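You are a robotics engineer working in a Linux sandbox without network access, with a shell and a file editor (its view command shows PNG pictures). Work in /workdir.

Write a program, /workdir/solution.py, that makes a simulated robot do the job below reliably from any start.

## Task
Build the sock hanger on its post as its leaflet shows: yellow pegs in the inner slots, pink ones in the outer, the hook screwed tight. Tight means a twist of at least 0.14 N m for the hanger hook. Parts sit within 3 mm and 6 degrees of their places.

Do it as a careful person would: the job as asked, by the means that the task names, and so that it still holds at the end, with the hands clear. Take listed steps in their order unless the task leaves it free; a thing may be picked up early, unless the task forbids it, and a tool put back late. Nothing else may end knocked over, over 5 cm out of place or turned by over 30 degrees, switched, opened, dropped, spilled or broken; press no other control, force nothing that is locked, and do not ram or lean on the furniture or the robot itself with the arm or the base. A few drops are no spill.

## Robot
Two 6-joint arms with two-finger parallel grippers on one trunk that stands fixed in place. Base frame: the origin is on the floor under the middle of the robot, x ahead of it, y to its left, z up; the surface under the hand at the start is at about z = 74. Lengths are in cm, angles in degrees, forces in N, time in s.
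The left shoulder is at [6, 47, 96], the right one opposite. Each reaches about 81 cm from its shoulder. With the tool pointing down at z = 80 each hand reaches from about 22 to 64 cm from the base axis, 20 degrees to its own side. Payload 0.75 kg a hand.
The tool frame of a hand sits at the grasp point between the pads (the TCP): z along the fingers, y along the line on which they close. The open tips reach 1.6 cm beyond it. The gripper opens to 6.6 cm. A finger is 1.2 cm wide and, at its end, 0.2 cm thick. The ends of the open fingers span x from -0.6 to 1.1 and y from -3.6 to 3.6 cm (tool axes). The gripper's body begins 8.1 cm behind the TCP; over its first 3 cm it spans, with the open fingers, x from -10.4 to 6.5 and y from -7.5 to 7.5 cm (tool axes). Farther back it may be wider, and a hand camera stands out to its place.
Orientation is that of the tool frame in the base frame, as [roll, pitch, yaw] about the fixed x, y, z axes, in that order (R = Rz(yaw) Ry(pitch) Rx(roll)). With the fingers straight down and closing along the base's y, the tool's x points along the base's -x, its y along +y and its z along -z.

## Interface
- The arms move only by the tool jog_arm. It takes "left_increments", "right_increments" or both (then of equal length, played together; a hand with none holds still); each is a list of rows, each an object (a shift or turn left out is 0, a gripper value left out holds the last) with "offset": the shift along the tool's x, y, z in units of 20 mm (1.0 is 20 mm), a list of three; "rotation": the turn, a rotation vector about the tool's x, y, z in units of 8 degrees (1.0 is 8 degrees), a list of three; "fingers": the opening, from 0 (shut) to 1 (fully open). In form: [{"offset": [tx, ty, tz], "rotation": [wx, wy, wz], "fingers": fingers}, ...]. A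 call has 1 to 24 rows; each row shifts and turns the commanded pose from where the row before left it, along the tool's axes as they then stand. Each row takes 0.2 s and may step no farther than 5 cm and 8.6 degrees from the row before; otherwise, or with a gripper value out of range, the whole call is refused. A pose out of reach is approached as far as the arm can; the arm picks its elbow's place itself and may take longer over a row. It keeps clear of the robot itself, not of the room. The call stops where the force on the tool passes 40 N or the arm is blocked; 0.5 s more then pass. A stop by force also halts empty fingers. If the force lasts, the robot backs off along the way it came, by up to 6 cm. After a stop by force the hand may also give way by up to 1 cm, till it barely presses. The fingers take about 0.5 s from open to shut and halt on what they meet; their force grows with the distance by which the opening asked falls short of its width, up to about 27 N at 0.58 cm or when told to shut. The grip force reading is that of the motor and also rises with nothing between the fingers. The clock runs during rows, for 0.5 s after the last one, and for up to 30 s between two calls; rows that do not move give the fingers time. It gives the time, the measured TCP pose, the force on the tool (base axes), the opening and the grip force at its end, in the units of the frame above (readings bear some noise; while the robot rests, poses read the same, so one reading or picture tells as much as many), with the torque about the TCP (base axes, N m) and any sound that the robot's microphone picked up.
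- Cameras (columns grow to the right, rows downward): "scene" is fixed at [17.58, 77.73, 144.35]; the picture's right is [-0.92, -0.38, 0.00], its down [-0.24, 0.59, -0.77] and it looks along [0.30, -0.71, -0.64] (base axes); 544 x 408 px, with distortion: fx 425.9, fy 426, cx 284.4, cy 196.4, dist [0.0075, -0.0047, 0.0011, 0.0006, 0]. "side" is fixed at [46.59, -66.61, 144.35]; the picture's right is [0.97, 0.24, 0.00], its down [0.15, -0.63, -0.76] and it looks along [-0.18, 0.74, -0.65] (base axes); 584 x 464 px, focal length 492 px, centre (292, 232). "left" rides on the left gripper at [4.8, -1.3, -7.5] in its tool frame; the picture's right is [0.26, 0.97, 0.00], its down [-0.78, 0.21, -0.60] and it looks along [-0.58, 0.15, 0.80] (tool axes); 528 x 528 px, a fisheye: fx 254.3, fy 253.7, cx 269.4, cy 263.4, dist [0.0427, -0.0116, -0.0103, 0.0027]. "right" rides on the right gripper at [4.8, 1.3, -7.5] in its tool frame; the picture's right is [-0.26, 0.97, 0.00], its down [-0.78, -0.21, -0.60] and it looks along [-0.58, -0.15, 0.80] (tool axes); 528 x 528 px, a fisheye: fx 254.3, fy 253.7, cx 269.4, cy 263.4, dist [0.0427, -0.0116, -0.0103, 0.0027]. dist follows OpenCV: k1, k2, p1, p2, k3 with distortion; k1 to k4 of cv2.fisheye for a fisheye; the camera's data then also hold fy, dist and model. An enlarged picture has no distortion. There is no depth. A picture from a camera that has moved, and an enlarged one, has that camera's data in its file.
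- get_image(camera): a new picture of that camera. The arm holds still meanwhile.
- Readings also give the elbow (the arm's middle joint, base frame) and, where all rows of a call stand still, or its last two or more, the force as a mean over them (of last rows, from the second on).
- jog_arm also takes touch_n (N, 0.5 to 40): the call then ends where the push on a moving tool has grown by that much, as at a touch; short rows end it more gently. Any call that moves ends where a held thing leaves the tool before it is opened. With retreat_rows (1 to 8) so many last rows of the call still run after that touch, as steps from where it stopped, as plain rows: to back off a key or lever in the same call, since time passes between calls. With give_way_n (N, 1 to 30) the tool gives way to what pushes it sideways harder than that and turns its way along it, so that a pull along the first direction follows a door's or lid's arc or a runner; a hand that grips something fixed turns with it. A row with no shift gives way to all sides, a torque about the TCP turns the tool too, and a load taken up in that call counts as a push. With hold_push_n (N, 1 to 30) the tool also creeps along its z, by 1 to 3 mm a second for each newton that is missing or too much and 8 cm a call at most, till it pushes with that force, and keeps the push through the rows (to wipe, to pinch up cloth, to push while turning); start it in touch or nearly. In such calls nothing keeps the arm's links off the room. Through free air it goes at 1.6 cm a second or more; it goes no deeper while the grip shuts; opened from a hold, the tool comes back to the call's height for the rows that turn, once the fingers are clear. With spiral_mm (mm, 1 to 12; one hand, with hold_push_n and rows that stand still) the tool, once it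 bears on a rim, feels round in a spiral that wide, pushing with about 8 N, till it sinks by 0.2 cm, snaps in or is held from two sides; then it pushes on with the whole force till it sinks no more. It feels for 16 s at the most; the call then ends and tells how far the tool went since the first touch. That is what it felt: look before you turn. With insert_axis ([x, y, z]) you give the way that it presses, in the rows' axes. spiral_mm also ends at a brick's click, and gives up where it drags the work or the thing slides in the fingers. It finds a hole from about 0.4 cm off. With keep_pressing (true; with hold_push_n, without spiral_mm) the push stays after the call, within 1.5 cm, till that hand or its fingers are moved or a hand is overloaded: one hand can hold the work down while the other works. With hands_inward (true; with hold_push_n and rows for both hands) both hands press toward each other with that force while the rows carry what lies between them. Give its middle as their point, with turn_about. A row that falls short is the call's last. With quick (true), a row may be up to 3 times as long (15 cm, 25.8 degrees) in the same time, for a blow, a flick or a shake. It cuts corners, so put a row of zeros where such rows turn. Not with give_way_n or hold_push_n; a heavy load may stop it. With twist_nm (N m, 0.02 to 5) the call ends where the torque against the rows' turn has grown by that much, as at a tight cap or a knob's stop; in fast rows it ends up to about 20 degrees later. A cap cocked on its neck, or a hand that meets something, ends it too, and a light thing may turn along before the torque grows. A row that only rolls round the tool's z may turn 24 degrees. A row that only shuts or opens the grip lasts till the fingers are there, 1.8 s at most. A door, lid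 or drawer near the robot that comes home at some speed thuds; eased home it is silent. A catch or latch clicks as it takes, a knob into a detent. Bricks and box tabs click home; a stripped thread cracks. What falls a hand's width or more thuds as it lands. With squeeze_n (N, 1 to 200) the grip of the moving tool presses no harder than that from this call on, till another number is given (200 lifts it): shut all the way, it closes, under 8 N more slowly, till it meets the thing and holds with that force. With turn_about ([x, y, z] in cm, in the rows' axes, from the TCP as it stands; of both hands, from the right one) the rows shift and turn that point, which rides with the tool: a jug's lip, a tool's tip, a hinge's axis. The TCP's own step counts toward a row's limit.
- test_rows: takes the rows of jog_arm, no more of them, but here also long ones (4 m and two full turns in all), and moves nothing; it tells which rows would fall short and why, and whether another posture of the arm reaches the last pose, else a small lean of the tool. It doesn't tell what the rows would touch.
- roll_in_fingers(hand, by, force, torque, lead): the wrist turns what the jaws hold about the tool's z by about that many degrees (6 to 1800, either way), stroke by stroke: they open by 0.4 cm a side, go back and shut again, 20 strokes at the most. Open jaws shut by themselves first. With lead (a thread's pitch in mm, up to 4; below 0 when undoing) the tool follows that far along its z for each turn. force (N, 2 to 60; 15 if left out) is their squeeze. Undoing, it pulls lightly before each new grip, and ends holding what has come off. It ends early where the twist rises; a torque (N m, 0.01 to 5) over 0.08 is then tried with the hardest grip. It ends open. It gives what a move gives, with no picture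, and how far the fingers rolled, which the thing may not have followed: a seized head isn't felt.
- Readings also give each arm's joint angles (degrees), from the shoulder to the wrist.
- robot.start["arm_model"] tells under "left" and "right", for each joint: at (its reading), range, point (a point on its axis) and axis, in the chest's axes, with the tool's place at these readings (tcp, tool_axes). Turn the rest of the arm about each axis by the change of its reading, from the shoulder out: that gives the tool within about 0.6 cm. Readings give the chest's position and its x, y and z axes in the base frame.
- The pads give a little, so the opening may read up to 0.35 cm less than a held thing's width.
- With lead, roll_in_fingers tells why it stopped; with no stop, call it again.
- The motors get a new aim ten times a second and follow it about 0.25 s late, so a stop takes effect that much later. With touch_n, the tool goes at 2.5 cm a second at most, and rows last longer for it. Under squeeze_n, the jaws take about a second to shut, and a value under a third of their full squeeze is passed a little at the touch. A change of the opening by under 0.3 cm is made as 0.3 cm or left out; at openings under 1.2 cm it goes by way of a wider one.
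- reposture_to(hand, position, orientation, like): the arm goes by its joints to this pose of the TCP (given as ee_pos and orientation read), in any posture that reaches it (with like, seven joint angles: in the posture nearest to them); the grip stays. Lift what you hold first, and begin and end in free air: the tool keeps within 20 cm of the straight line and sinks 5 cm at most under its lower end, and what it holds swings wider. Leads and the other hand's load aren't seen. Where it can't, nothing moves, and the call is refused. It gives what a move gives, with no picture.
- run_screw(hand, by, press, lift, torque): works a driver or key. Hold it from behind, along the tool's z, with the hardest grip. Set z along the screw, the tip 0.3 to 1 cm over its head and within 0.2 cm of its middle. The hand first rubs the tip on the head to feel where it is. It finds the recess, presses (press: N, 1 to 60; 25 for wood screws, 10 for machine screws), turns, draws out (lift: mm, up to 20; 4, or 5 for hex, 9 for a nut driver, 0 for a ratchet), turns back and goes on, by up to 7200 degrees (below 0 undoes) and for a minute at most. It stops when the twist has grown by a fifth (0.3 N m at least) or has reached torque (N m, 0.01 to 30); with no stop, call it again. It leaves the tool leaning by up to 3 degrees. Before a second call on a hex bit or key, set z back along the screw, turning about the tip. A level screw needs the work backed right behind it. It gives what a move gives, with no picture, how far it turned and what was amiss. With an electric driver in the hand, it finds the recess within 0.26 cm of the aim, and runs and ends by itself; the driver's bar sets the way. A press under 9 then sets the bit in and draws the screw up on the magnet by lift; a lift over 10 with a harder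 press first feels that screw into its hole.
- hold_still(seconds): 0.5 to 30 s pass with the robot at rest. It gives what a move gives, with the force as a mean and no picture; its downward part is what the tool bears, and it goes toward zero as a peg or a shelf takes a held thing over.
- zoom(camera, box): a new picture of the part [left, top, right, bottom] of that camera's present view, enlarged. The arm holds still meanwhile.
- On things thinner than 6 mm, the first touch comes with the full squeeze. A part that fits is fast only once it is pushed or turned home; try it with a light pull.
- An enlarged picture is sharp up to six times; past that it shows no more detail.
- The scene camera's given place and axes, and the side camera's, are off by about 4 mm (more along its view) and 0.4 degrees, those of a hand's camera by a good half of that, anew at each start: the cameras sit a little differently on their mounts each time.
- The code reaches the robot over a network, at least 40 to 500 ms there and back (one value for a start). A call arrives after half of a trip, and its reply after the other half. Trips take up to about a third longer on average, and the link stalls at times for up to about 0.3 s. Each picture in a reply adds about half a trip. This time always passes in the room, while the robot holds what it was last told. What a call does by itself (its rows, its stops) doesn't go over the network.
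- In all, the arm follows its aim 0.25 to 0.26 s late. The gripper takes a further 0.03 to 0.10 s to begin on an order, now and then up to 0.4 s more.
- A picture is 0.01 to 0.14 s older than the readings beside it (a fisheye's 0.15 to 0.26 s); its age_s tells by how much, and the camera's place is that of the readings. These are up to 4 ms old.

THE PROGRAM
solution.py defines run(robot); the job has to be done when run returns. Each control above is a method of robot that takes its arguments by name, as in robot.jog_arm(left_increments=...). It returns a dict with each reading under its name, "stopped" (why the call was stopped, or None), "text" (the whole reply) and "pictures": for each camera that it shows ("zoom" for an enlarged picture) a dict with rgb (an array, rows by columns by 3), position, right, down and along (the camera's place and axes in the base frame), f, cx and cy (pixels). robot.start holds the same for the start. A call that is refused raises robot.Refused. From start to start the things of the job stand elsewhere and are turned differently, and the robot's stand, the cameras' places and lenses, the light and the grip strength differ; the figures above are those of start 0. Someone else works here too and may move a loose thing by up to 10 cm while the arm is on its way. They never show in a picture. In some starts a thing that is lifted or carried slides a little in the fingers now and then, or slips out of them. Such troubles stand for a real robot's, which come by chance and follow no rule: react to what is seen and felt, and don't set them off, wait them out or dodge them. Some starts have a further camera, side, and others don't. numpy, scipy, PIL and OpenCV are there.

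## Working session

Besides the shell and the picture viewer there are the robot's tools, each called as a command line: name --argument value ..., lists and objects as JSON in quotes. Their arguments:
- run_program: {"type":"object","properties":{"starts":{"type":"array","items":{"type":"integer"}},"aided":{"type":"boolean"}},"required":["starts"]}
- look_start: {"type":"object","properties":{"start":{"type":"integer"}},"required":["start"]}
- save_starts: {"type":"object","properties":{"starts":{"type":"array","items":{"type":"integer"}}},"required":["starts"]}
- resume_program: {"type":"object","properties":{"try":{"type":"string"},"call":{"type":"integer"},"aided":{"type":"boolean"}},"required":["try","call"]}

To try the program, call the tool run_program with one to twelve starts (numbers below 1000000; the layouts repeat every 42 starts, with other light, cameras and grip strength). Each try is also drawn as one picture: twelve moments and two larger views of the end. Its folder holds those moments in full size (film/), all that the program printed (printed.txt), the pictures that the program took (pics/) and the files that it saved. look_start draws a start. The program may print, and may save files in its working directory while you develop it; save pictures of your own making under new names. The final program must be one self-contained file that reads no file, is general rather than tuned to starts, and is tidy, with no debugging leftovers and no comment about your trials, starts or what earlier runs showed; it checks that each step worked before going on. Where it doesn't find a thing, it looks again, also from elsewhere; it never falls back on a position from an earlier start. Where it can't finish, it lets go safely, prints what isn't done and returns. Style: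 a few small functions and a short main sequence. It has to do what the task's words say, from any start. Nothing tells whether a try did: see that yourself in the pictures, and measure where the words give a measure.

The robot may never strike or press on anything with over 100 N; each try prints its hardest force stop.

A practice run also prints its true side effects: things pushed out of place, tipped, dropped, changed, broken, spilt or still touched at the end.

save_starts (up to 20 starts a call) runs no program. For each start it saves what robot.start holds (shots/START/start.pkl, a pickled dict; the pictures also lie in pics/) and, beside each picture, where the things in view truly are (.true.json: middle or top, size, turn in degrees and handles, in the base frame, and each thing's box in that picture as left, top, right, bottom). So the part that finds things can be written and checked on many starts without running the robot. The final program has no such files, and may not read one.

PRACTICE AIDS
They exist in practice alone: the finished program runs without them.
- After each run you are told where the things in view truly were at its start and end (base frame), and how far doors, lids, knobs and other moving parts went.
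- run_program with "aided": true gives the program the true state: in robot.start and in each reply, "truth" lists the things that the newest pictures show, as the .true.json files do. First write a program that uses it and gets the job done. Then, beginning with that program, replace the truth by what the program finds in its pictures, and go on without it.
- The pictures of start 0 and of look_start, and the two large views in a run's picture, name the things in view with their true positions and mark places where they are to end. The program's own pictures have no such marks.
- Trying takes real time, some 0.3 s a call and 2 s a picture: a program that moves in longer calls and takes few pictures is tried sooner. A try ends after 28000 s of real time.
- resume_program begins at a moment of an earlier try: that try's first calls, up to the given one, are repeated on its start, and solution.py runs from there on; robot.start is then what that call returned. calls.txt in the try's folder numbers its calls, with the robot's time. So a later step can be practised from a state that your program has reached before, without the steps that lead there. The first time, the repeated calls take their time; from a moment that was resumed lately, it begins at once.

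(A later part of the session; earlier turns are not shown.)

run_program --starts '[353,354,355,356,357,358,359,360,361,362,363,364]' --aided false

```text
start 353: the program ran to its end; ended at 1820 s after 970 calls; force stops 0; side effects: none; picture: runs/058_start353/film.png
truly, at the start (base frame, cm): hanger arm middle [56.5, 16.2, 76.4], turned 88.0 degrees; hanger arm middle [45.4, -2.3, 75.5], turned -154.0 degrees; hanger arm middle [46.0, 21.8, 76.8], turned 116.0 degrees; hanger arm middle [43.4, 7.9, 75.5], turned 6.0 degrees; yellow peg middle [57.7, -30.0, 79.0], turned -90.0 degrees; yellow peg middle [57.7, -40.0, 79.0], turned -90.0 degrees; yellow peg middle [49.7, -45.0, 79.0], turned -90.0 degrees; yellow peg middle [49.7, -35.0, 79.0], turned -90.0 degrees; pink peg middle [57.7, -35.0, 79.0], turned -90.0 degrees; pink peg middle [57.7, -45.0, 79.0], turned -90.0 degrees; pink peg middle [49.7, -30.0, 79.0], turned -90.0 degrees; pink peg middle [49.7, -40.0, 79.0], turned -90.0 degrees; hanger hook middle [33.4, -32.9, 76.9], turned 129.0 degrees; hanger hub middle [50.2, -9.0, 83.4], turned -45.0 degrees; sock hanger board middle [50.7, -9.0, 77.8], turned -90.0 degrees
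truly, at the end (base frame, cm): hanger arm middle [56.0, -14.8, 84.0], turned -44.0 degrees; hanger arm middle [55.9, -3.2, 84.0], turned 46.0 degrees; hanger arm middle [44.3, -3.3, 84.0], turned 136.0 degrees; hanger arm middle [44.4, -14.9, 84.0], turned -134.0 degrees; yellow peg middle [55.7, -3.5, 83.2], turned 46.0 degrees; yellow peg middle [55.8, -14.4, 83.2], turned -44.0 degrees; yellow peg middle [44.7, -14.6, 83.2], turned 46.0 degrees; yellow peg middle [44.6, -3.6, 83.2], turned -44.0 degrees; pink peg middle [59.4, 0.3, 83.2], turned 45.0 degrees; pink peg middle [59.6, -18.3, 83.2], turned -47.0 degrees; pink peg middle [40.7, 0.2, 83.2], turned -45.0 degrees; pink peg middle [40.8, -18.5, 83.2], turned 46.0 degrees; hanger hook middle [50.2, -9.0, 90.6], turned 154.0 degrees; hanger hub middle [50.2, -9.0, 83.4], turned -44.0 degrees

start 354: the program ran to its end; ended at 1444 s after 850 calls; force stops 0; side effects: none; picture: runs/058_start354/film.png
truly, at the start (base frame, cm): hanger arm middle [54.3, 21.8, 75.5], turned 31.0 degrees; hanger arm middle [50.7, 37.2, 76.0], turned 99.0 degrees; hanger arm middle [39.0, 25.0, 75.5], turned -85.0 degrees; hanger arm middle [35.2, 34.6, 76.4], turned -6.0 degrees; yellow peg middle [52.7, -15.0, 79.0], turned -90.0 degrees; yellow peg middle [52.7, -25.0, 79.0], turned -90.0 degrees; yellow peg middle [44.7, -30.0, 79.0], turned -90.0 degrees; yellow peg middle [44.7, -20.0, 79.0], turned -90.0 degrees; pink peg middle [52.7, -20.0, 79.0], turned -90.0 degrees; pink peg middle [52.7, -30.0, 79.0], turned -90.0 degrees; pink peg middle [44.7, -15.0, 79.0], turned -90.0 degrees; pink peg middle [44.7, -25.0, 79.0], turned -90.0 degrees; hanger hook middle [30.6, -12.1, 76.0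], turned 111.0 degrees; hanger hub middle [45.2, 6.0, 83.4], turned -45.0 degrees; sock hanger board middle [45.7, 6.0, 77.8], turned -90.0 degrees
truly, at the end (base frame, cm): hanger arm middle [51.0, 0.2, 84.0], turned -45.0 degrees; hanger arm middle [39.3, 11.7, 84.0], turned 136.0 degrees; hanger arm middle [50.9, 11.8, 84.0], turned 46.0 degrees; hanger arm middle [39.5, 0.1, 84.0], turned -134.0 degrees; yellow peg middle [50.6, 11.5, 83.2], turned 46.0 degrees; yellow peg middle [50.7, 0.4, 83.2], turned -44.0 degrees; yellow peg middle [39.6, 11.3, 83.2], turned -44.0 degrees; yellow peg middle [39.7, 0.4, 83.2], turned 46.0 degrees; pink peg middle [54.4, 15.5, 83.2], turned -135.0 degrees; pink peg middle [35.6, 15.2, 83.2], turned -43.0 degrees; pink peg middle [36.0, -3.5, 83.2], turned -134.0 degrees; pink peg middle [54.5, -3.5, 83.2], turned -45.0 degrees; hanger hook middle [45.2, 6.0, 90.6], turned 3.0 degrees; hanger hub middle [45.2, 6.0, 83.4], turned -44.0 degrees

start 355: the program ran to its end; ended at 1330 s after 867 calls; force stops 0; side effects: none; picture: runs/058_start355/film.png
truly, at the start (base frame, cm): hanger arm middle [62.2, 26.8, 76.5], turned -169.0 degrees; hanger arm middle [47.3, 12.0, 75.5], turned -68.0 degrees; hanger arm middle [45.3, 35.1, 75.1], turned 81.0 degrees; hanger arm middle [33.0, 14.9, 75.5], turned -68.0 degrees; yellow peg middle [52.7, -25.0, 79.0], turned -90.0 degrees; yellow peg middle [52.7, -35.0, 79.0], turned -90.0 degrees; yellow peg middle [44.7, -40.0, 79.0], turned -90.0 degrees; yellow peg middle [44.7, -30.0, 79.0], turned -90.0 degrees; pink peg middle [52.7, -30.0, 79.0], turned -90.0 degrees; pink peg middle [52.7, -40.0, 79.0], turned -90.0 degrees; pink peg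 middle [44.7, -25.0, 79.0], turned -90.0 degrees; pink peg middle [44.7, -35.0, 79.0], turned -90.0 degrees; hanger hook middle [36.5, -30.8, 77.5], turned 126.0 degrees; hanger hub middle [45.2, -4.0, 83.4], turned -45.0 degrees; sock hanger board middle [45.7, -4.0, 77.8], turned -90.0 degrees
truly, at the end (base frame, cm): hanger arm middle [50.8, 1.9, 84.0], turned 46.0 degrees; hanger arm middle [50.9, -9.7, 84.0], turned -44.0 degrees; hanger arm middle [39.4, -9.9, 84.0], turned -134.0 degrees; hanger arm middle [39.2, 1.7, 84.0], turned 136.0 degrees; yellow peg middle [50.5, 1.5, 83.2], turned 46.0 degrees; yellow peg middle [50.8, -9.5, 83.2], turned -43.0 degrees; yellow peg middle [39.7, -9.6, 83.2], turned -134.0 degrees; yellow peg middle [39.5, 1.4, 83.2], turned -44.0 degrees; pink peg middle [54.3, 5.5, 83.2], turned 45.0 degrees; pink peg middle [54.5, -13.3, 83.2], turned -43.0 degrees; pink peg middle [35.9, -13.5, 83.2], turned 46.0 degrees; pink peg middle [35.6, 5.2, 83.2], turned -43.0 degrees; hanger hook middle [45.1, -4.0, 90.6], turned 152.0 degrees

start 356: the program ran to its end; ended at 1234 s after 831 calls; force stops 0; side effects: none; picture: runs/058_start356/film.png
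truly, at the start (base frame, cm): hanger arm middle [60.9, 26.9, 76.0], turned -48.0 degrees; hanger arm middle [43.5, 10.8, 75.5], turned -20.0 degrees; hanger arm middle [43.7, 37.3, 76.4], turned 95.0 degrees; hanger arm middle [34.5, 20.0, 75.5], turned -12.0 degrees; yellow peg middle [52.7, -20.0, 79.0], turned -90.0 degrees; yellow peg middle [52.7, -30.0, 79.0], turned -90.0 degrees; yellow peg middle [44.7, -35.0, 79.0], turned -90.0 degrees; yellow peg middle [44.7, -25.0, 79.0], turned -90.0 degrees; pink peg middle [52.7, -25.0, 79.0], turned -90.0 degrees; pink peg middle [52.7, -35.0, 79.0], turned -90.0 degrees; pink peg middle [44.7, -20.0, 79.0], turned -90.0 degrees; pink peg middle [44.7, -30.0, 79.0], turned -90.0 degrees; hanger hook middle [30.2, -23.0, 77.5], turned 97.0 degrees; hanger hub middle [45.2, 1.0, 83.4], turned -45.0 degrees; sock hanger board middle [45.7, 1.0, 77.8], turned -90.0 degrees
truly, at the end (base frame, cm): hanger arm middle [50.9, 6.8, 84.0], turned 45.0 degrees; hanger arm middle [50.9, -4.8, 84.0], turned -45.0 degrees; hanger arm middle [39.4, -4.8, 84.0], turned -135.0 degrees; hanger arm middle [39.3, 6.7, 84.0], turned 136.0 degrees; yellow peg middle [50.6, 6.6, 83.2], turned 47.0 degrees; yellow peg middle [50.7, -4.5, 83.2], turned -45.0 degrees; yellow peg middle [39.7, -4.5, 83.2], turned 46.0 degrees; yellow peg middle [39.6, 6.4, 83.2], turned -44.0 degrees; pink peg middle [35.7, 10.3, 83.2], turned -44.0 degrees; pink peg middle [35.8, -8.3, 83.2], turned -135.0 degrees; pink peg middle [54.5, -8.4, 83.2], turned -45.0 degrees; pink peg middle [54.5, 10.4, 83.2], turned 45.0 degrees; hanger hook middle [45.2, 1.0, 90.6], turned 140.0 degrees

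start 357: the program ran to its end; ended at 1500 s after 950 calls; force stops 0; side effects: none; picture: runs/058_start357/film.png
truly, at the start (base frame, cm): hanger arm middle [65.2, 28.1, 76.4], turned -82.0 degrees; hanger arm middle [58.4, 10.9, 75.5], turned 11.0 degrees; hanger arm middle [41.3, 7.3, 75.5], turned -163.0 degrees; hanger arm middle [30.1, 29.2, 75.5], turned 98.0 degrees; yellow peg middle [57.7, -25.0, 79.0], turned -90.0 degrees; yellow peg middle [57.7, -35.0, 79.0], turned -90.0 degrees; yellow peg middle [49.7, -40.0, 79.0], turned -90.0 degrees; yellow peg middle [49.7, -30.0, 79.0], turned -90.0 degrees; pink peg middle [57.7, -30.0, 79.0], turned -90.0 degrees; pink peg middle [57.7, -40.0, 79.0], turned -90.0 degrees; pink peg middle [49.7, -25.0, 79.0], turned -90.0 degrees; pink peg middle [49.7, -35.0, 79.0], turned -90.0 degrees; hanger hook middle [36.9, -31.0, 77.5], turned -152.0 degrees; hanger hub middle [50.2, -4.0, 83.4], turned -45.0 degrees; sock hanger board middle [50.7, -4.0, 77.8], turned -90.0 degrees
truly, at the end (base frame, cm): hanger arm middle [55.8, 1.9, 84.0], turned 46.0 degrees; hanger arm middle [55.9, -9.7, 84.0], turned -45.0 degrees; hanger arm middle [44.3, 1.8, 84.0], turned 136.0 degrees; hanger arm middle [44.4, -9.7, 84.0], turned -135.0 degrees; yellow peg middle [55.6, 1.6, 83.2], turned 44.0 degrees; yellow peg middle [55.6, -9.5, 83.2], turned -46.0 degrees; yellow peg middle [44.5, 1.5, 83.2], turned -44.0 degrees; yellow peg middle [44.7, -9.5, 83.2], turned -134.0 degrees; pink peg middle [59.3, 5.5, 83.2], turned 46.0 degrees; pink peg middle [40.9, -13.4, 83.2], turned 46.0 degrees; pink peg middle [59.4, -13.3, 83.2], turned -45.0 degrees; pink peg middle [40.7, 5.3,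 83.2], turned -44.0 degrees; hanger hook middle [50.1, -3.9, 90.6], turned -18.0 degrees

start 358: the program ran to its end; ended at 1623 s after 971 calls; force stops 0; side effects: none; picture: runs/058_start358/film.png
truly, at the start (base frame, cm): hanger arm middle [62.7, 49.8, 75.1], turned 120.0 degrees; hanger arm middle [59.4, 25.9, 75.5], turned -88.0 degrees; hanger arm middle [35.0, 26.3, 76.0], turned -120.0 degrees; hanger arm middle [69.3, 36.9, 75.1], turned -21.0 degrees; yellow peg middle [57.7, -10.0, 79.0], turned -90.0 degrees; yellow peg middle [57.7, -20.0, 79.0], turned -90.0 degrees; yellow peg middle [49.7, -25.0, 79.0], turned -90.0 degrees; yellow peg middle [49.7, -15.0, 79.0], turned -90.0 degrees; pink peg middle [57.7, -15.0, 79.0], turned -90.0 degrees; pink peg middle [57.7, -25.0, 79.0], turned -90.0 degrees; pink peg middle [49.7, -10.0, 79.0], turned -90.0 degrees; pink peg middle [49.7, -20.0, 79.0], turned -90.0 degrees; hanger hook middle [35.3, -12.3, 76.1], turned -45.0 degrees; hanger hub middle [50.2, 11.0, 83.4], turned -45.0 degrees; sock hanger board middle [50.7, 11.0, 77.8], turned -90.0 degrees
truly, at the end (base frame, cm): hanger arm middle [44.3, 5.2, 84.0], turned -135.0 degrees; hanger arm middle [55.8, 5.2, 84.0], turned -45.0 degrees; hanger arm middle [55.9, 16.7, 84.0], turned 45.0 degrees; hanger arm middle [44.4, 16.8, 84.0], turned 135.0 degrees; yellow peg middle [55.6, 16.4, 83.2], turned 45.0 degrees; yellow peg middle [55.5, 5.4, 83.2], turned -46.0 degrees; yellow peg middle [44.7, 16.5, 83.2], turned -46.0 degrees; yellow peg middle [44.6, 5.5, 83.2], turned -136.0 degrees; pink peg middle [59.5, 20.2, 83.2], turned 45.0 degrees; pink peg middle [40.8, 1.6, 83.2], turned -136.0 degrees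; pink peg middle [59.3, 1.6, 83.2], turned -45.0 degrees; pink peg middle [40.9, 20.3, 83.2], turned -45.0 degrees; hanger hook middle [50.1, 11.0, 90.6], turned 22.0 degrees; hanger hub middle [50.1, 11.0, 83.4], turned -46.0 degrees

start 359: the program ran to its end; ended at 1273 s after 851 calls; force stops 0; side effects: none; picture: runs/058_start359/film.png
truly, at the start (base frame, cm): hanger arm middle [60.6, 47.9, 75.3], turned 141.0 degrees; hanger arm middle [33.3, 24.5, 75.3], turned -174.0 degrees; hanger arm middle [43.1, 51.3, 75.1], turned 136.0 degrees; hanger arm middle [35.1, 18.6, 75.5], turned -10.0 degrees; yellow peg middle [52.7, -10.0, 79.0], turned -90.0 degrees; yellow peg middle [52.7, -20.0, 79.0], turned -90.0 degrees; yellow peg middle [44.7, -25.0, 79.0], turned -90.0 degrees; yellow peg middle [44.7, -15.0, 79.0], turned -90.0 degrees; pink peg middle [52.7, -15.0, 79.0], turned -90.0 degrees; pink peg middle [52.7, -25.0, 79.0], turned -90.0 degrees; pink peg middle [44.7, -10.0, 79.0], turned -90.0 degrees; pink peg middle [44.7, -20.0, 79.0], turned -90.0 degrees; hanger hook middle [35.9, -16.0, 77.5], turned 140.0 degrees; hanger hub middle [45.2, 11.0, 83.4], turned -45.0 degrees; sock hanger board middle [45.7, 11.0, 77.8], turned -90.0 degrees
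truly, at the end (base frame, cm): hanger arm middle [39.6, 16.3, 84.0], turned 136.0 degrees; hanger arm middle [51.2, 4.9, 84.0], turned -45.0 degrees; hanger arm middle [39.6, 4.9, 84.0], turned -135.0 degrees; hanger arm middle [51.2, 16.5, 84.0], turned 45.0 degrees; yellow peg middle [51.0, 16.2, 83.2], turned 45.0 degrees; yellow peg middle [50.9, 5.2, 83.2], turned -45.0 degrees; yellow peg middle [39.9, 16.1, 83.2], turned -44.0 degrees; yellow peg middle [39.9, 5.2, 83.2], turned -135.0 degrees; pink peg middle [54.7, 20.1, 83.2], turned 46.0 degrees; pink peg middle [36.1, 1.3, 83.2], turned 45.0 degrees; pink peg middle [35.9, 19.8, 83.2], turned -44.0 degrees; pink peg middle [54.8, 1.3, 83.2], turned -45.0 degrees; hanger hook middle [45.4, 10.7, 90.6], turned -160.0 degrees; hanger hub middle [45.4, 10.7, 83.4], turned -45.0 degrees

start 360: the program ran to its end; ended at 1227 s after 807 calls; force stops 0; side effects: none; picture: runs/058_start360/film.png
truly, at the start (base frame, cm): hanger arm middle [66.6, 41.8, 75.5], turned 76.0 degrees; hanger arm middle [45.1, 21.1, 75.5], turned -2.0 degrees; hanger arm middle [37.1, 32.4, 75.5], turned 81.0 degrees; hanger arm middle [35.5, 16.8, 75.5], turned -88.0 degrees; yellow peg middle [52.7, -15.0, 79.0], turned -90.0 degrees; yellow peg middle [52.7, -25.0, 79.0], turned -90.0 degrees; yellow peg middle [44.7, -30.0, 79.0], turned -90.0 degrees; yellow peg middle [44.7, -20.0, 79.0], turned -90.0 degrees; pink peg middle [52.7, -20.0, 79.0], turned -90.0 degrees; pink peg middle [52.7, -30.0, 79.0], turned -90.0 degrees; pink peg middle [44.7, -15.0, 79.0], turned -90.0 degrees; pink peg middle [44.7, -25.0, 79.0], turned -90.0 degrees; hanger hook middle [30.3, -17.1, 77.5], turned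 -85.0 degrees; hanger hub middle [45.2, 6.0, 83.4], turned -45.0 degrees; sock hanger board middle [45.7, 6.0, 77.8], turned -90.0 degrees
truly, at the end (base frame, cm): hanger arm middle [39.4, 0.1, 84.0], turned -135.0 degrees; hanger arm middle [50.9, 11.8, 84.0], turned 45.0 degrees; hanger arm middle [39.3, 11.7, 84.0], turned 136.0 degrees; hanger arm middle [50.9, 0.2, 84.0], turned -45.0 degrees; yellow peg middle [50.6, 11.5, 83.2], turned 45.0 degrees; yellow peg middle [50.6, 0.3, 83.2], turned -45.0 degrees; yellow peg middle [39.6, 11.4, 83.2], turned -44.0 degrees; yellow peg middle [39.6, 0.4, 83.2], turned -134.0 degrees; pink peg middle [54.4, 15.4, 83.2], turned 46.0 degrees; pink peg middle [35.6, 15.3, 83.2], turned -44.0 degrees; pink peg middle [35.9, -3.5, 83.2], turned -134.0 degrees; pink peg middle [54.4, -3.5, 83.2], turned -46.0 degrees; hanger hook middle [45.1, 6.0, 90.6], turned -178.0 degrees; hanger hub middle [45.1, 6.0, 83.4], turned -45.0 degrees

start 361: the program ran to its end; ended at 1342 s after 871 calls; force stops 0; side effects: none; picture: runs/058_start361/film.png
truly, at the start (base frame, cm): hanger arm middle [40.5, 21.2, 75.5], turned -137.0 degrees; hanger arm middle [61.9, 25.5, 75.4], turned 8.0 degrees; hanger arm middle [52.7, 40.7, 75.5], turned -170.0 degrees; hanger arm middle [33.9, 40.1, 74.7], turned 73.0 degrees; yellow peg middle [57.7, -20.0, 79.0], turned -90.0 degrees; yellow peg middle [57.7, -30.0, 79.0], turned -90.0 degrees; yellow peg middle [49.7, -35.0, 79.0], turned -90.0 degrees; yellow peg middle [49.7, -25.0, 79.0], turned -90.0 degrees; pink peg middle [57.7, -25.0, 79.0], turned -90.0 degrees; pink peg middle [57.7, -35.0, 79.0], turned -90.0 degrees; pink peg middle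 [49.7, -20.0, 79.0], turned -90.0 degrees; pink peg middle [49.7, -30.0, 79.0], turned -90.0 degrees; hanger hook middle [36.0, -22.0, 77.5], turned -138.0 degrees; hanger hub middle [50.2, 1.0, 83.4], turned -45.0 degrees; sock hanger board middle [50.7, 1.0, 77.8], turned -90.0 degrees
truly, at the end (base frame, cm): hanger arm middle [56.3, -4.4, 84.0], turned -44.0 degrees; hanger arm middle [44.5, 7.0, 84.0], turned 136.0 degrees; hanger arm middle [56.1, 7.1, 84.0], turned 45.0 degrees; hanger arm middle [44.7, -4.5, 84.0], turned -135.0 degrees; yellow peg middle [55.9, 6.7, 83.2], turned 46.0 degrees; yellow peg middle [56.0, -4.2, 83.2], turned -43.0 degrees; yellow peg middle [44.9, -4.2, 83.2], turned 45.0 degrees; yellow peg middle [44.8, 6.7, 83.2], turned -44.0 degrees; pink peg middle [41.1, -8.1, 83.2], turned 45.0 degrees; pink peg middle [59.9, -7.9, 83.2], turned -44.0 degrees; pink peg middle [59.6, 10.6, 83.2], turned -135.0 degrees; pink peg middle [40.9, 10.5, 83.2], turned -45.0 degrees; hanger hook middle [50.4, 1.3, 90.6], turned 5.0 degrees

start 362: the program ran to its end; ended at 1448 s after 949 calls; force stops 0; side effects: none; picture: runs/058_start362/film.png
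truly, at the start (base frame, cm): hanger arm middle [59.0, 25.5, 75.0], turned -173.0 degrees; hanger arm middle [41.7, 24.5, 76.8], turned -79.0 degrees; hanger arm middle [54.0, 3.9, 75.5], turned -110.0 degrees; hanger arm middle [31.0, 28.4, 76.0], turned 45.0 degrees; yellow peg middle [52.7, -25.0, 79.0], turned -90.0 degrees; yellow peg middle [52.7, -35.0, 79.0], turned -90.0 degrees; yellow peg middle [44.7, -40.0, 79.0], turned -90.0 degrees; yellow peg middle [44.7, -30.0, 79.0], turned -90.0 degrees; pink peg middle [52.7, -30.0, 79.0], turned -90.0 degrees; pink peg middle [52.7, -40.0, 79.0], turned -90.0 degrees; pink peg middle [44.7, -25.0, 79.0], turned -90.0 degrees; pink peg middle [44.7, -35.0, 79.0], turned -90.0 degrees; hanger hook middle [28.1, -28.1, 76.9], turned 118.0 degrees; hanger hub middle [45.2, -4.0, 83.4], turned -45.0 degrees; sock hanger board middle [45.7, -4.0, 77.8], turned -90.0 degrees
truly, at the end (base frame, cm): hanger arm middle [50.9, 1.9, 84.0], turned 46.0 degrees; hanger arm middle [39.3, 1.7, 84.0], turned 135.0 degrees; hanger arm middle [50.9, -9.7, 84.0], turned -45.0 degrees; hanger arm middle [39.4, -9.8, 84.0], turned -135.0 degrees; yellow peg middle [50.6, 1.5, 83.2], turned -134.0 degrees; yellow peg middle [50.6, -9.5, 83.2], turned -45.0 degrees; yellow peg middle [39.6, -9.5, 83.2], turned -136.0 degrees; yellow peg middle [39.6, 1.5, 83.2], turned -45.0 degrees; pink peg middle [54.4, 5.4, 83.2], turned 46.0 degrees; pink peg middle [54.4, -13.3, 83.2], turned -45.0 degrees; pink peg middle [35.8, -13.3, 83.2], turned -135.0 degrees; pink peg middle [35.8, 5.3, 83.2], turned -45.0 degrees; hanger hook middle [45.1, -4.0, 90.6], turned 141.0 degrees

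start 363: the program ran to its end; ended at 1189 s after 826 calls; force stops 0; side effects: none; picture: runs/058_start363/film.png
truly, at the start (base frame, cm): hanger arm middle [45.2, 21.3, 75.5], turned 155.0 degrees; hanger arm middle [44.8, 42.2, 75.5], turned -164.0 degrees; hanger arm middle [31.7, 16.5, 75.5], turned -78.0 degrees; hanger arm middle [33.9, 43.0, 75.6], turned 99.0 degrees; yellow peg middle [52.7, -15.0, 79.0], turned -90.0 degrees; yellow peg middle [52.7, -25.0, 79.0], turned -90.0 degrees; yellow peg middle [44.7, -30.0, 79.0], turned -90.0 degrees; yellow peg middle [44.7, -20.0, 79.0], turned -90.0 degrees; pink peg middle [52.7, -20.0, 79.0], turned -90.0 degrees; pink peg middle [52.7, -30.0, 79.0], turned -90.0 degrees; pink peg middle [44.7, -15.0, 79.0], turned -90.0 degrees; pink peg middle [44.7, -25.0, 79.0], turned -90.0 degrees; hanger hook middle [34.8, -20.6, 77.5], turned 4.0 degrees; hanger hub middle [45.2, 6.0, 83.4], turned -45.0 degrees; sock hanger board middle [45.7, 6.0, 77.8], turned -90.0 degrees
truly, at the end (base frame, cm): hanger arm middle [51.1, 11.7, 84.0], turned 45.0 degrees; hanger arm middle [39.6, 11.7, 84.0], turned 135.0 degrees; hanger arm middle [51.0, 0.1, 84.0], turned -46.0 degrees; hanger arm middle [39.5, 0.2, 84.0], turned -135.0 degrees; yellow peg middle [39.8, 0.4, 83.2], turned -135.0 degrees; yellow peg middle [50.7, 0.4, 83.2], turned -46.0 degrees; yellow peg middle [50.9, 11.4, 83.2], turned 44.0 degrees; yellow peg middle [39.9, 11.5, 83.2], turned -45.0 degrees; pink peg middle [54.5, -3.6, 83.2], turned -46.0 degrees; pink peg middle [54.7, 15.2, 83.2], turned 45.0 degrees; pink peg middle [35.9, -3.4, 83.2], turned -135.0 degrees; pink peg middle [36.0, 15.2, 83.2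], turned -45.0 degrees; hanger hook middle [45.3, 6.0, 90.6], turned -39.0 degrees; hanger hub middle [45.3, 6.0, 83.4], turned -45.0 degrees

start 364: the program ran to its end; ended at 1241 s after 809 calls; force stops 0; side effects: none; picture: runs/058_start364/film.png
truly, at the start (base frame, cm): hanger arm middle [39.5, 13.0, 75.5], turned 166.0 degrees; hanger arm middle [50.7, 25.6, 76.8], turned 94.0 degrees; hanger arm middle [34.1, -9.2, 75.5], turned -75.0 degrees; hanger arm middle [32.2, 36.1, 76.0], turned 37.0 degrees; yellow peg middle [47.7, -25.0, 79.0], turned -90.0 degrees; yellow peg middle [47.7, -35.0, 79.0], turned -90.0 degrees; yellow peg middle [39.7, -40.0, 79.0], turned -90.0 degrees; yellow peg middle [39.7, -30.0, 79.0], turned -90.0 degrees; pink peg middle [47.7, -30.0, 79.0], turned -90.0 degrees; pink peg middle [47.7, -40.0, 79.0], turned -90.0 degrees; pink peg middle [39.7, -25.0, 79.0], turned -90.0 degrees; pink peg middle [39.7, -35.0, 79.0], turned -90.0 degrees; hanger hook middle [29.4, -32.1, 77.5], turned -92.0 degrees; hanger hub middle [40.2, -4.0, 83.4], turned -45.0 degrees; sock hanger board middle [40.7, -4.0, 77.8], turned -90.0 degrees; sock hanger leaflet middle [68.8, -2.7, 87.3], turned -89.0 degrees
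truly, at the end (base frame, cm): hanger arm middle [34.4, 1.7, 84.0], turned 135.0 degrees; hanger arm middle [46.0, 1.7, 84.0], turned 45.0 degrees; hanger arm middle [45.9, -9.9, 84.0], turned -46.0 degrees; hanger arm middle [34.4, -9.8, 84.0], turned -135.0 degrees; yellow peg middle [34.7, 1.5, 83.2], turned -45.0 degrees; yellow peg middle [45.6, -9.6, 83.2], turned -48.0 degrees; yellow peg middle [34.7, -9.5, 83.2], turned -136.0 degrees; yellow peg middle [45.8, 1.4, 83.2], turned -135.0 degrees; pink peg middle [49.6, 5.3, 83.2], turned 44.0 degrees; pink peg middle [49.4, -13.5, 83.2], turned -46.0 degrees; pink peg middle [30.8, 5.3, 83.2], turned -42.0 degrees; pink peg middle [30.9, -13.4, 83.2], turned -135.0 degrees; hanger hook middle [40.2, -4.0, 90.6], turned -39.0 degrees; hanger hub middle [40.2, -4.0, 83.4], turned -45.0 degrees
```

```bash
cd /workdir && cmp solution.py old/final_058.py && echo same; for d in runs/058_start*; do echo "== $d printed: $(wc -c < $d/printed.txt) bytes; hold_still: $(grep -c hold_still $d/calls.txt)"; cat $d/printed.txt; grep hold_still $d/calls.txt | cut -c1-140; done; ls runs/058_start353; ls dev
```

```text
same
== runs/058_start353 printed: 0 bytes; hold_still: 1
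218 470.6 s hold_still
== runs/058_start354 printed: 0 bytes; hold_still: 1
578 1039.3 s hold_still
== runs/058_start355 printed: 0 bytes; hold_still: 0
== runs/058_start356 printed: 0 bytes; hold_still: 1
307 475.6 s hold_still
== runs/058_start357 printed: 0 bytes; hold_still: 4
97 187.3 s hold_still
325 530.6 s hold_still
560 930.1 s hold_still
687 1138.8 s hold_still
== runs/058_start358 printed: 0 bytes; hold_still: 2
383 678.6 s hold_still
394 692.5 s hold_still
== runs/058_start359 printed: 0 bytes; hold_still: 2
244 400.0 s hold_still
253 417.2 s hold_still
== runs/058_start360 printed: 0 bytes; hold_still: 0
== runs/058_start361 printed: 0 bytes; hold_still: 0
== runs/058_start362 printed: 0 bytes; hold_still: 0
== runs/058_start363 printed: 0 bytes; hold_still: 1
268 395.8 s hold_still
== runs/058_start364 printed: 0 bytes; hold_still: 0
calls.txt
film
film.png
pics
printed.txt
solution.py
base0.py
base1.py
c1.py
c10.py
c11.py
c12.py
c13.py
c14.py
c15.py
c16.py
c17.py
c18.py
c19.py
c2.py
c20.py
c21.py
c3.py
c4.py
c5.py
c6.py
c7.py
c8.py
c9.py
common.py
e48.py
e49.py
e50.py
ed.py
endcheck.py
env.py
ev.py
hk.py
hooks.py
hubobs.pkl
hubpath.py
lg.sh
lib.py
off.py
q.sh
seg.sh
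shapes0.py
show.py
st.py
t1.py
t10.py
t2.py
t3.py
t4.py
t5.py
t6.py
t7.py
t8.py
t9.py
t_mask.py
t_mask2.py
t_mask3.py
t_mask4.py
t_put.py
t_tw.py
u1.py
u10.py
u11.py
u12.py
u13.py
u14.py
u15.py
u16.py
u17.py
u18.py
u19.py
u2.py
u20.py
u21.py
u3.py
u4.py
u5.py
u6.py
u7.py
u8.py
u9.py
v1.py
v2.py
v3.py
v4.py
v5.py
v6.py
v7.py
viz.py
w1.py
w2.py
w3.py
w4.py
w5.py
w6.py
w7.py
w8.py
w9.py
x1.py
x10.py
x11.py
x12.py
x13.py
x14.py
x15.py
x16.py
x17.py
x18.py
x19.py
x2.py
x20.py
x21.py
x3.py
x4.py
x5.py
x6.py
x7.py
x8.py
x9.py
y1.py
y2.py
y3.py
y4.py
y5.py
y6.py
y7.py
y8.py
y9.py
yaws.py
z1.py
z10.py
z11.py
z12.py
z2.py
z3.py
z4.py
z5.py
z6.py
z7.py
z8.py
z9.py
```

View /workdir/runs/058_start353/film.png

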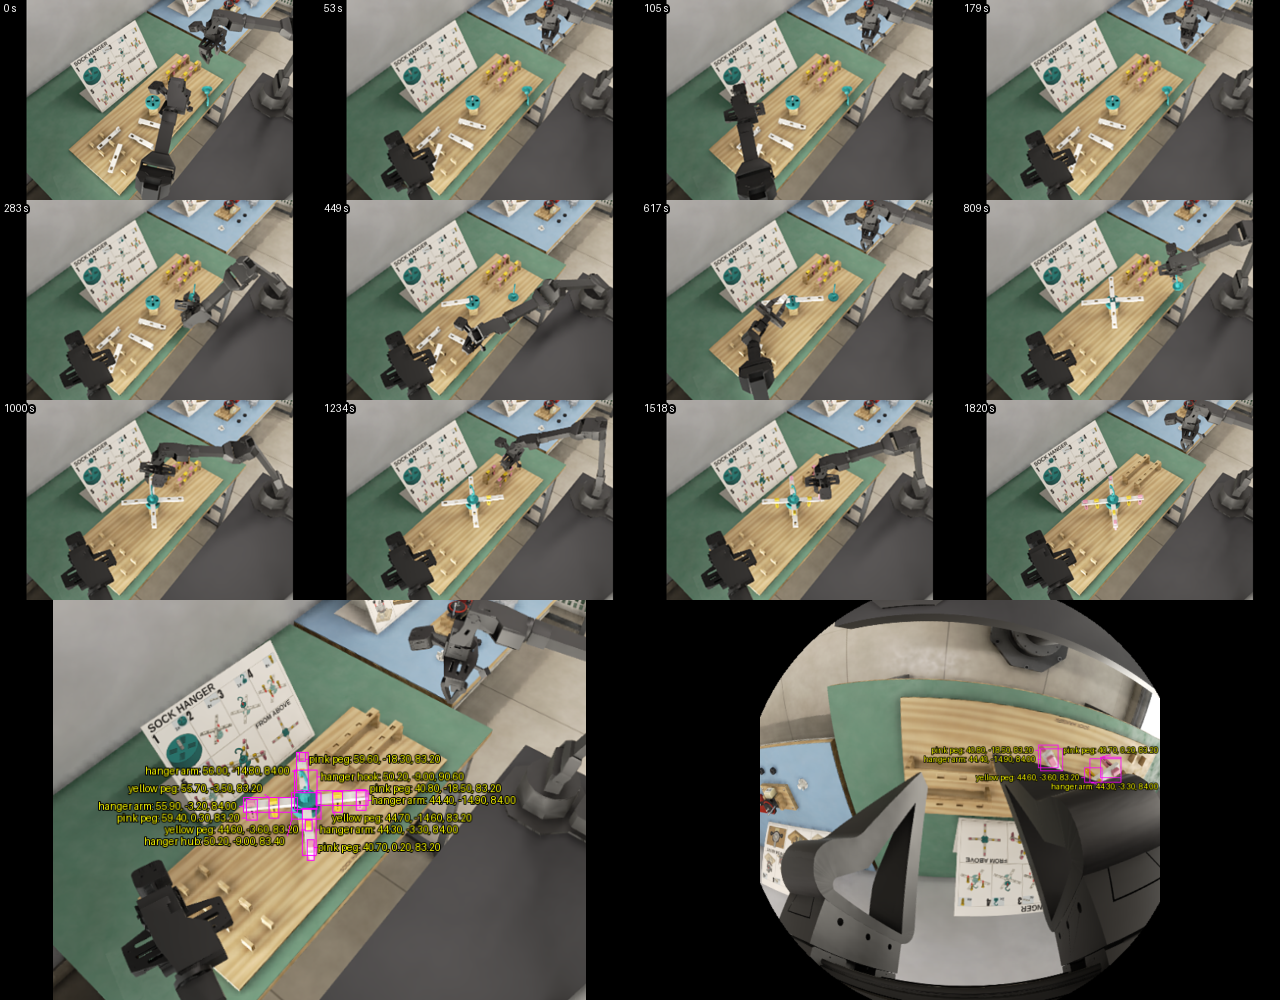

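```bash
cd /workdir && grep -n "hold_still" solution.py; echo; sed -n 1,60p dev/endcheck.py; echo ------; sed -n 205,225p runs/058_start353/calls.txt; ls runs/058_start353/pics | head -8; ls runs/058_start353/pics | wc -l
```

```text
1796:    reply = scene.hands[0].robot.hold_still(seconds=0.5)

import pickle,sys,glob,numpy as np,re
for r in sys.argv[1:]:
  for f in sorted(glob.glob(r+'/views.pkl')):
    D=pickle.load(open(f,'rb')); T=D[-1]['truth'] or []
    hub=[t for t in T if 'hub' in t['name']]
    if not hub: continue
    hub=hub[0]; c=np.array(hub['centre']); out=[]
    for name,R in(('hanger arm',8.15),('pink peg',13.2)):
        o=[]
        for t in T:
            if t['name']==name and t['centre'][2]>82.8:
                d=np.array(t['centre'])-c; a=(np.degrees(np.arctan2(d[1],d[0]))-hub['yaw']+45)%90-45
                o.append('%.2f(%+.0f)'%(np.radians(a)*R,(t['yaw']-hub['yaw']+45)%90-45))
        out.append(' '.join(o))
    print(f.split('/')[1],hub['yaw'],hub['tilt'],' | '.join(out))
------
205 448.8 s jog_arm
206 450.3 s jog_arm
207 451.8 s jog_arm
208 453.3 s jog_arm
209 453.6 s zoom
210 456.8 s jog_arm
211 458.2 s jog_arm
212 459.7 s jog_arm
213 461.2 s jog_arm
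214 462.4 s jog_arm
215 464.7 s jog_arm
216 465.2 s zoom
217 469.2 s jog_arm
218 470.6 s hold_still
219 475.1 s jog_arm
220 476.3 s jog_arm
221 479.9 s jog_arm
222 480.2 s get_image
223 481.6 s zoom
224 486.9 s jog_arm
225 489.9 s jog_arm
000_left.json
000_left.png
000_right.json
000_right.png
000_scene.json
000_scene.png
000_side.json
000_side.png
700
```

```bash
cd /workdir && grep -n "^def \|^class \|^    def " solution.py | head -200
```

```text
25:def unit(v):
29:def soft(value, low, high):
33:def shift(v):
39:def turn(rotvec):
46:def frame(origin, y, z):
55:def upright(pose):
59:def apply(pose, points):
63:def rotvec(pose):
67:def angle(a, b):
71:def gap(a, b):
76:def blend(a, b, share):
82:def box(xs, ys, zs):
86:def ring(radius, z, count=36):
91:def cylinder(radius, low, high, count=24):
95:def rect(xs, ys, z):
99:def loop(points, radius=0.0):
103:def prism(low, high, radius=0.0):
107:def drum(radius, low, high, count=72):
111:class Solids:
114:    def __init__(self, bodies, grain=0.5):
129:    def heights(self, points):
132:    def distance(self, points):
136:    def nearest(self, points, most):
141:    def cut(self, points, eye, grow=0.0):
152:class Shape(Solids):
155:    def __init__(self, colour, bodies, edges, spacing=0.14):
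167:    def outline(self, eye):
174:def clearance(bodies, obstacles, most):
199:def hub_shape():
207:def arm_shapes():
225:def peg_shapes(colour):
236:def hook_shape():
271:def blade(opening, side):
278:def fingers(opening):
295:def gripper(pose, opening):
302:class View:
305:    def __init__(self, picture, gains=1.0):
317:    def bend(self, theta):
320:    def project(self, points):
328:    def rays(self, pixels):
336:    def inside(self, pixels, margin=2):
339:    def sees(self, points):
343:    def hidden(self):
351:    def mask(self, colour):
369:def sample(image, pixels):
373:def nudge(pose, pivot, step):
378:class EdgeScan:
381:    def __init__(self, view, shape, pose, span, most=420):
413:    def offsets(self, pose):
416:    def pull(self, pose, width):
423:    def hits(self, pose):
428:class Fit:
433:    def __init__(self, pose, share=0.0, count=0, match=0.0, info=None):
438:def fit(view, shape, guess, slack=(0.5, 4.0), span=12, axes=np.eye(3), start=None):
464:def match_outlines(view, shape, poses, reach):
496:def silhouette(view, solids, pose):
517:def links(shoulder, joints):
528:def solve(shoulder, poses):
542:def like(joints, other):
549:def strain(joints):
564:class Trouble(Exception):
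568:class Part:
572:    def __init__(self, shape, pose):
576:def read_pose(reply, name):
582:def row_between(a, b):
587:class Hand:
592:    def __init__(self, robot, name):
606:    def update(self, reply):
615:    def restart(self, lead=0.0):
619:    def lead(self, joints):
624:    def pose_at(self, joints):
627:    def joints_for(self, poses):
630:    def reaches(self, pose):
634:    def jog(self, rows, **options):
645:    def follow(self, path, pace=3.5, still=2, **options):
663:    def line_to(self, pose, step=1.0, **options):
674:    def miss(self):
677:    def presses(self):
680:    def settle(self, within, tries=3):
689:    def set_fingers(self, opening, **options):
692:    def bodies(self, joints=None, opening=None):
697:    def look(self, points=None):
719:class Scene:
720:    def __init__(self, robot):
728:    def board(self):
731:    def other(self, hand):
734:    def forget(self, part):
740:    def shift_seated(self, part, pose):
747:    def things(self, but=()):
753:    def obstacles(self, hand):
757:    def room(self, hand, joints, most, obstacles=None):
762:    def is_free(self, hand, start, goal, margin):
773:    def grow(self, hand, tree, margin):
786:    def route(self, hand, goal):
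799:    def travel(self, hand, goal):
806:    def park(self, hand):
821:def ball(point, radius):
825:def viewpoints(scene, hand, point, distance, sight=BY_TIPS):
838:def screen(scene, hand, view, *but):
849:def overhead(view, height, area):
859:def blobs(view, shape, height, area):
867:def bars(view, shape, height, area):
882:def best(fits):
886:def likeliest(view, shape, fits):
891:def search(view, shape, groups, reach, count=10, slack=LYING):
898:def polish(scene, view, shape, found, slack, rounds):
906:def see_hub(hand, view, guess, reach):
911:def find_hub(scene):
925:def level(pose):
930:def hub_sightings(scene, hand):
954:def calibrate(scene):
958:    def hub_at(values):
961:    def misses(values):
976:def stands(shape, pose):
980:def pinched(hand, pose):
986:def locate(scene, hand, view, part, reach, least=GOOD):
988:    def judged(found):
1024:def half_turns(view, pose):
1026:    def shown(feature, found):
1030:    def evidence(feature, turned):
1041:def around(part, reach):
1054:def swept(yaws, tilt, roll):
1058:def lying_turns(shape):
1069:def along(eye, spot, height):
1074:def identify(scene, view, shape, spot):
1076:    def fits(shown, groups, floor, count, slack):
1083:    def rests(found):
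1098:def new_part(scene, shape, pose):
1113:def missing(scene):
1118:def look_around(scene, hand):
1120:    def may_be_new(spot):
1142:def survey(scene):
1161:class Mate:
1165:    def __init__(self, depth, carry, dip, tilt, entries):
1176:def check_grip(scene, hand, reach=1.5):
1186:class Fitting:
1189:    def __init__(self, scene, hand, target, seat, cost, mate, entry):
1197:    def pose(self, lean, aside, height):
1203:    def tool(self, lean, aside, height):
1206:    def waiting(self):
1209:    def see_target(self, reach=0.0):
1218:    def offset(self):
1222:    def look(self, reach=0.0):
1231:    def approach(self):
1252:    def enter(self):
1270:    def push(self):
1280:    def attempt(self):
1292:    def straighten(self):
1305:    def inspect(self, part):
1334:class Grasp:
1340:    def __init__(self, pose, lean, width, opening, risk, awkward, slack):
1344:    def bodies(self, back=0.0):
1347:    def keeps_off(self, other):
1353:def pinches(step, middle, closing, up, half, width, risk, awkward=NEVER, slack=IN_FINGERS):
1366:def arm_faces():
1383:def hook_faces():
1393:def peg_faces():
1404:def grasps(shape):
1416:class Lifting:
1420:    def __init__(self, part):
1427:def easiest(scene, hand, part, choice, ways):
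1453:def meeting(scene, part, given, taken):
1476:def first_holds(scene, hand, parts):
1490:def last_holds(scene, hand, part, places):
1498:def plan(scene, parts, places):
1508:    def offer(cost, part, chain):
1539:def sight(scene, hand, part, reach, least):
1554:def take(scene, hand, part, grasp):
1584:def release(hand, ease=True):
1594:def pick_up(scene, part, hand, grasp):
1609:def hand_over(scene, part, given, taken):
1621:def spot_costs(shape, spots, corners):
1629:def resting_tool(scene, hand, turned):
1648:def put_down(scene, hand):
1650:    def height(turned):
1666:def insert(scene, fitting):
1688:def fork(hand, hook, tilt, roll, back=0.0):
1696:def see_hook(scene, hand, hook):
1707:def stroke(scene, hand, hook, tilt):
1709:    def roll_to(roll, limit):
1738:def screw(scene, hook):
1739:    def cost(choice):
1760:def seated(scene, shape):
1764:def free_places(scene, shape):
1778:def choose(scene, shape, places):
1792:def recover(scene, afresh):
1812:def persist(scene, step, *args):
1824:def bring(scene, shape, places):
1837:def stand_hook(scene):
1845:def install(scene, shape):
1853:def get_ready(scene):
1860:def find_parts(scene):
1866:def withdraw(scene):
1876:def run(robot):
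```

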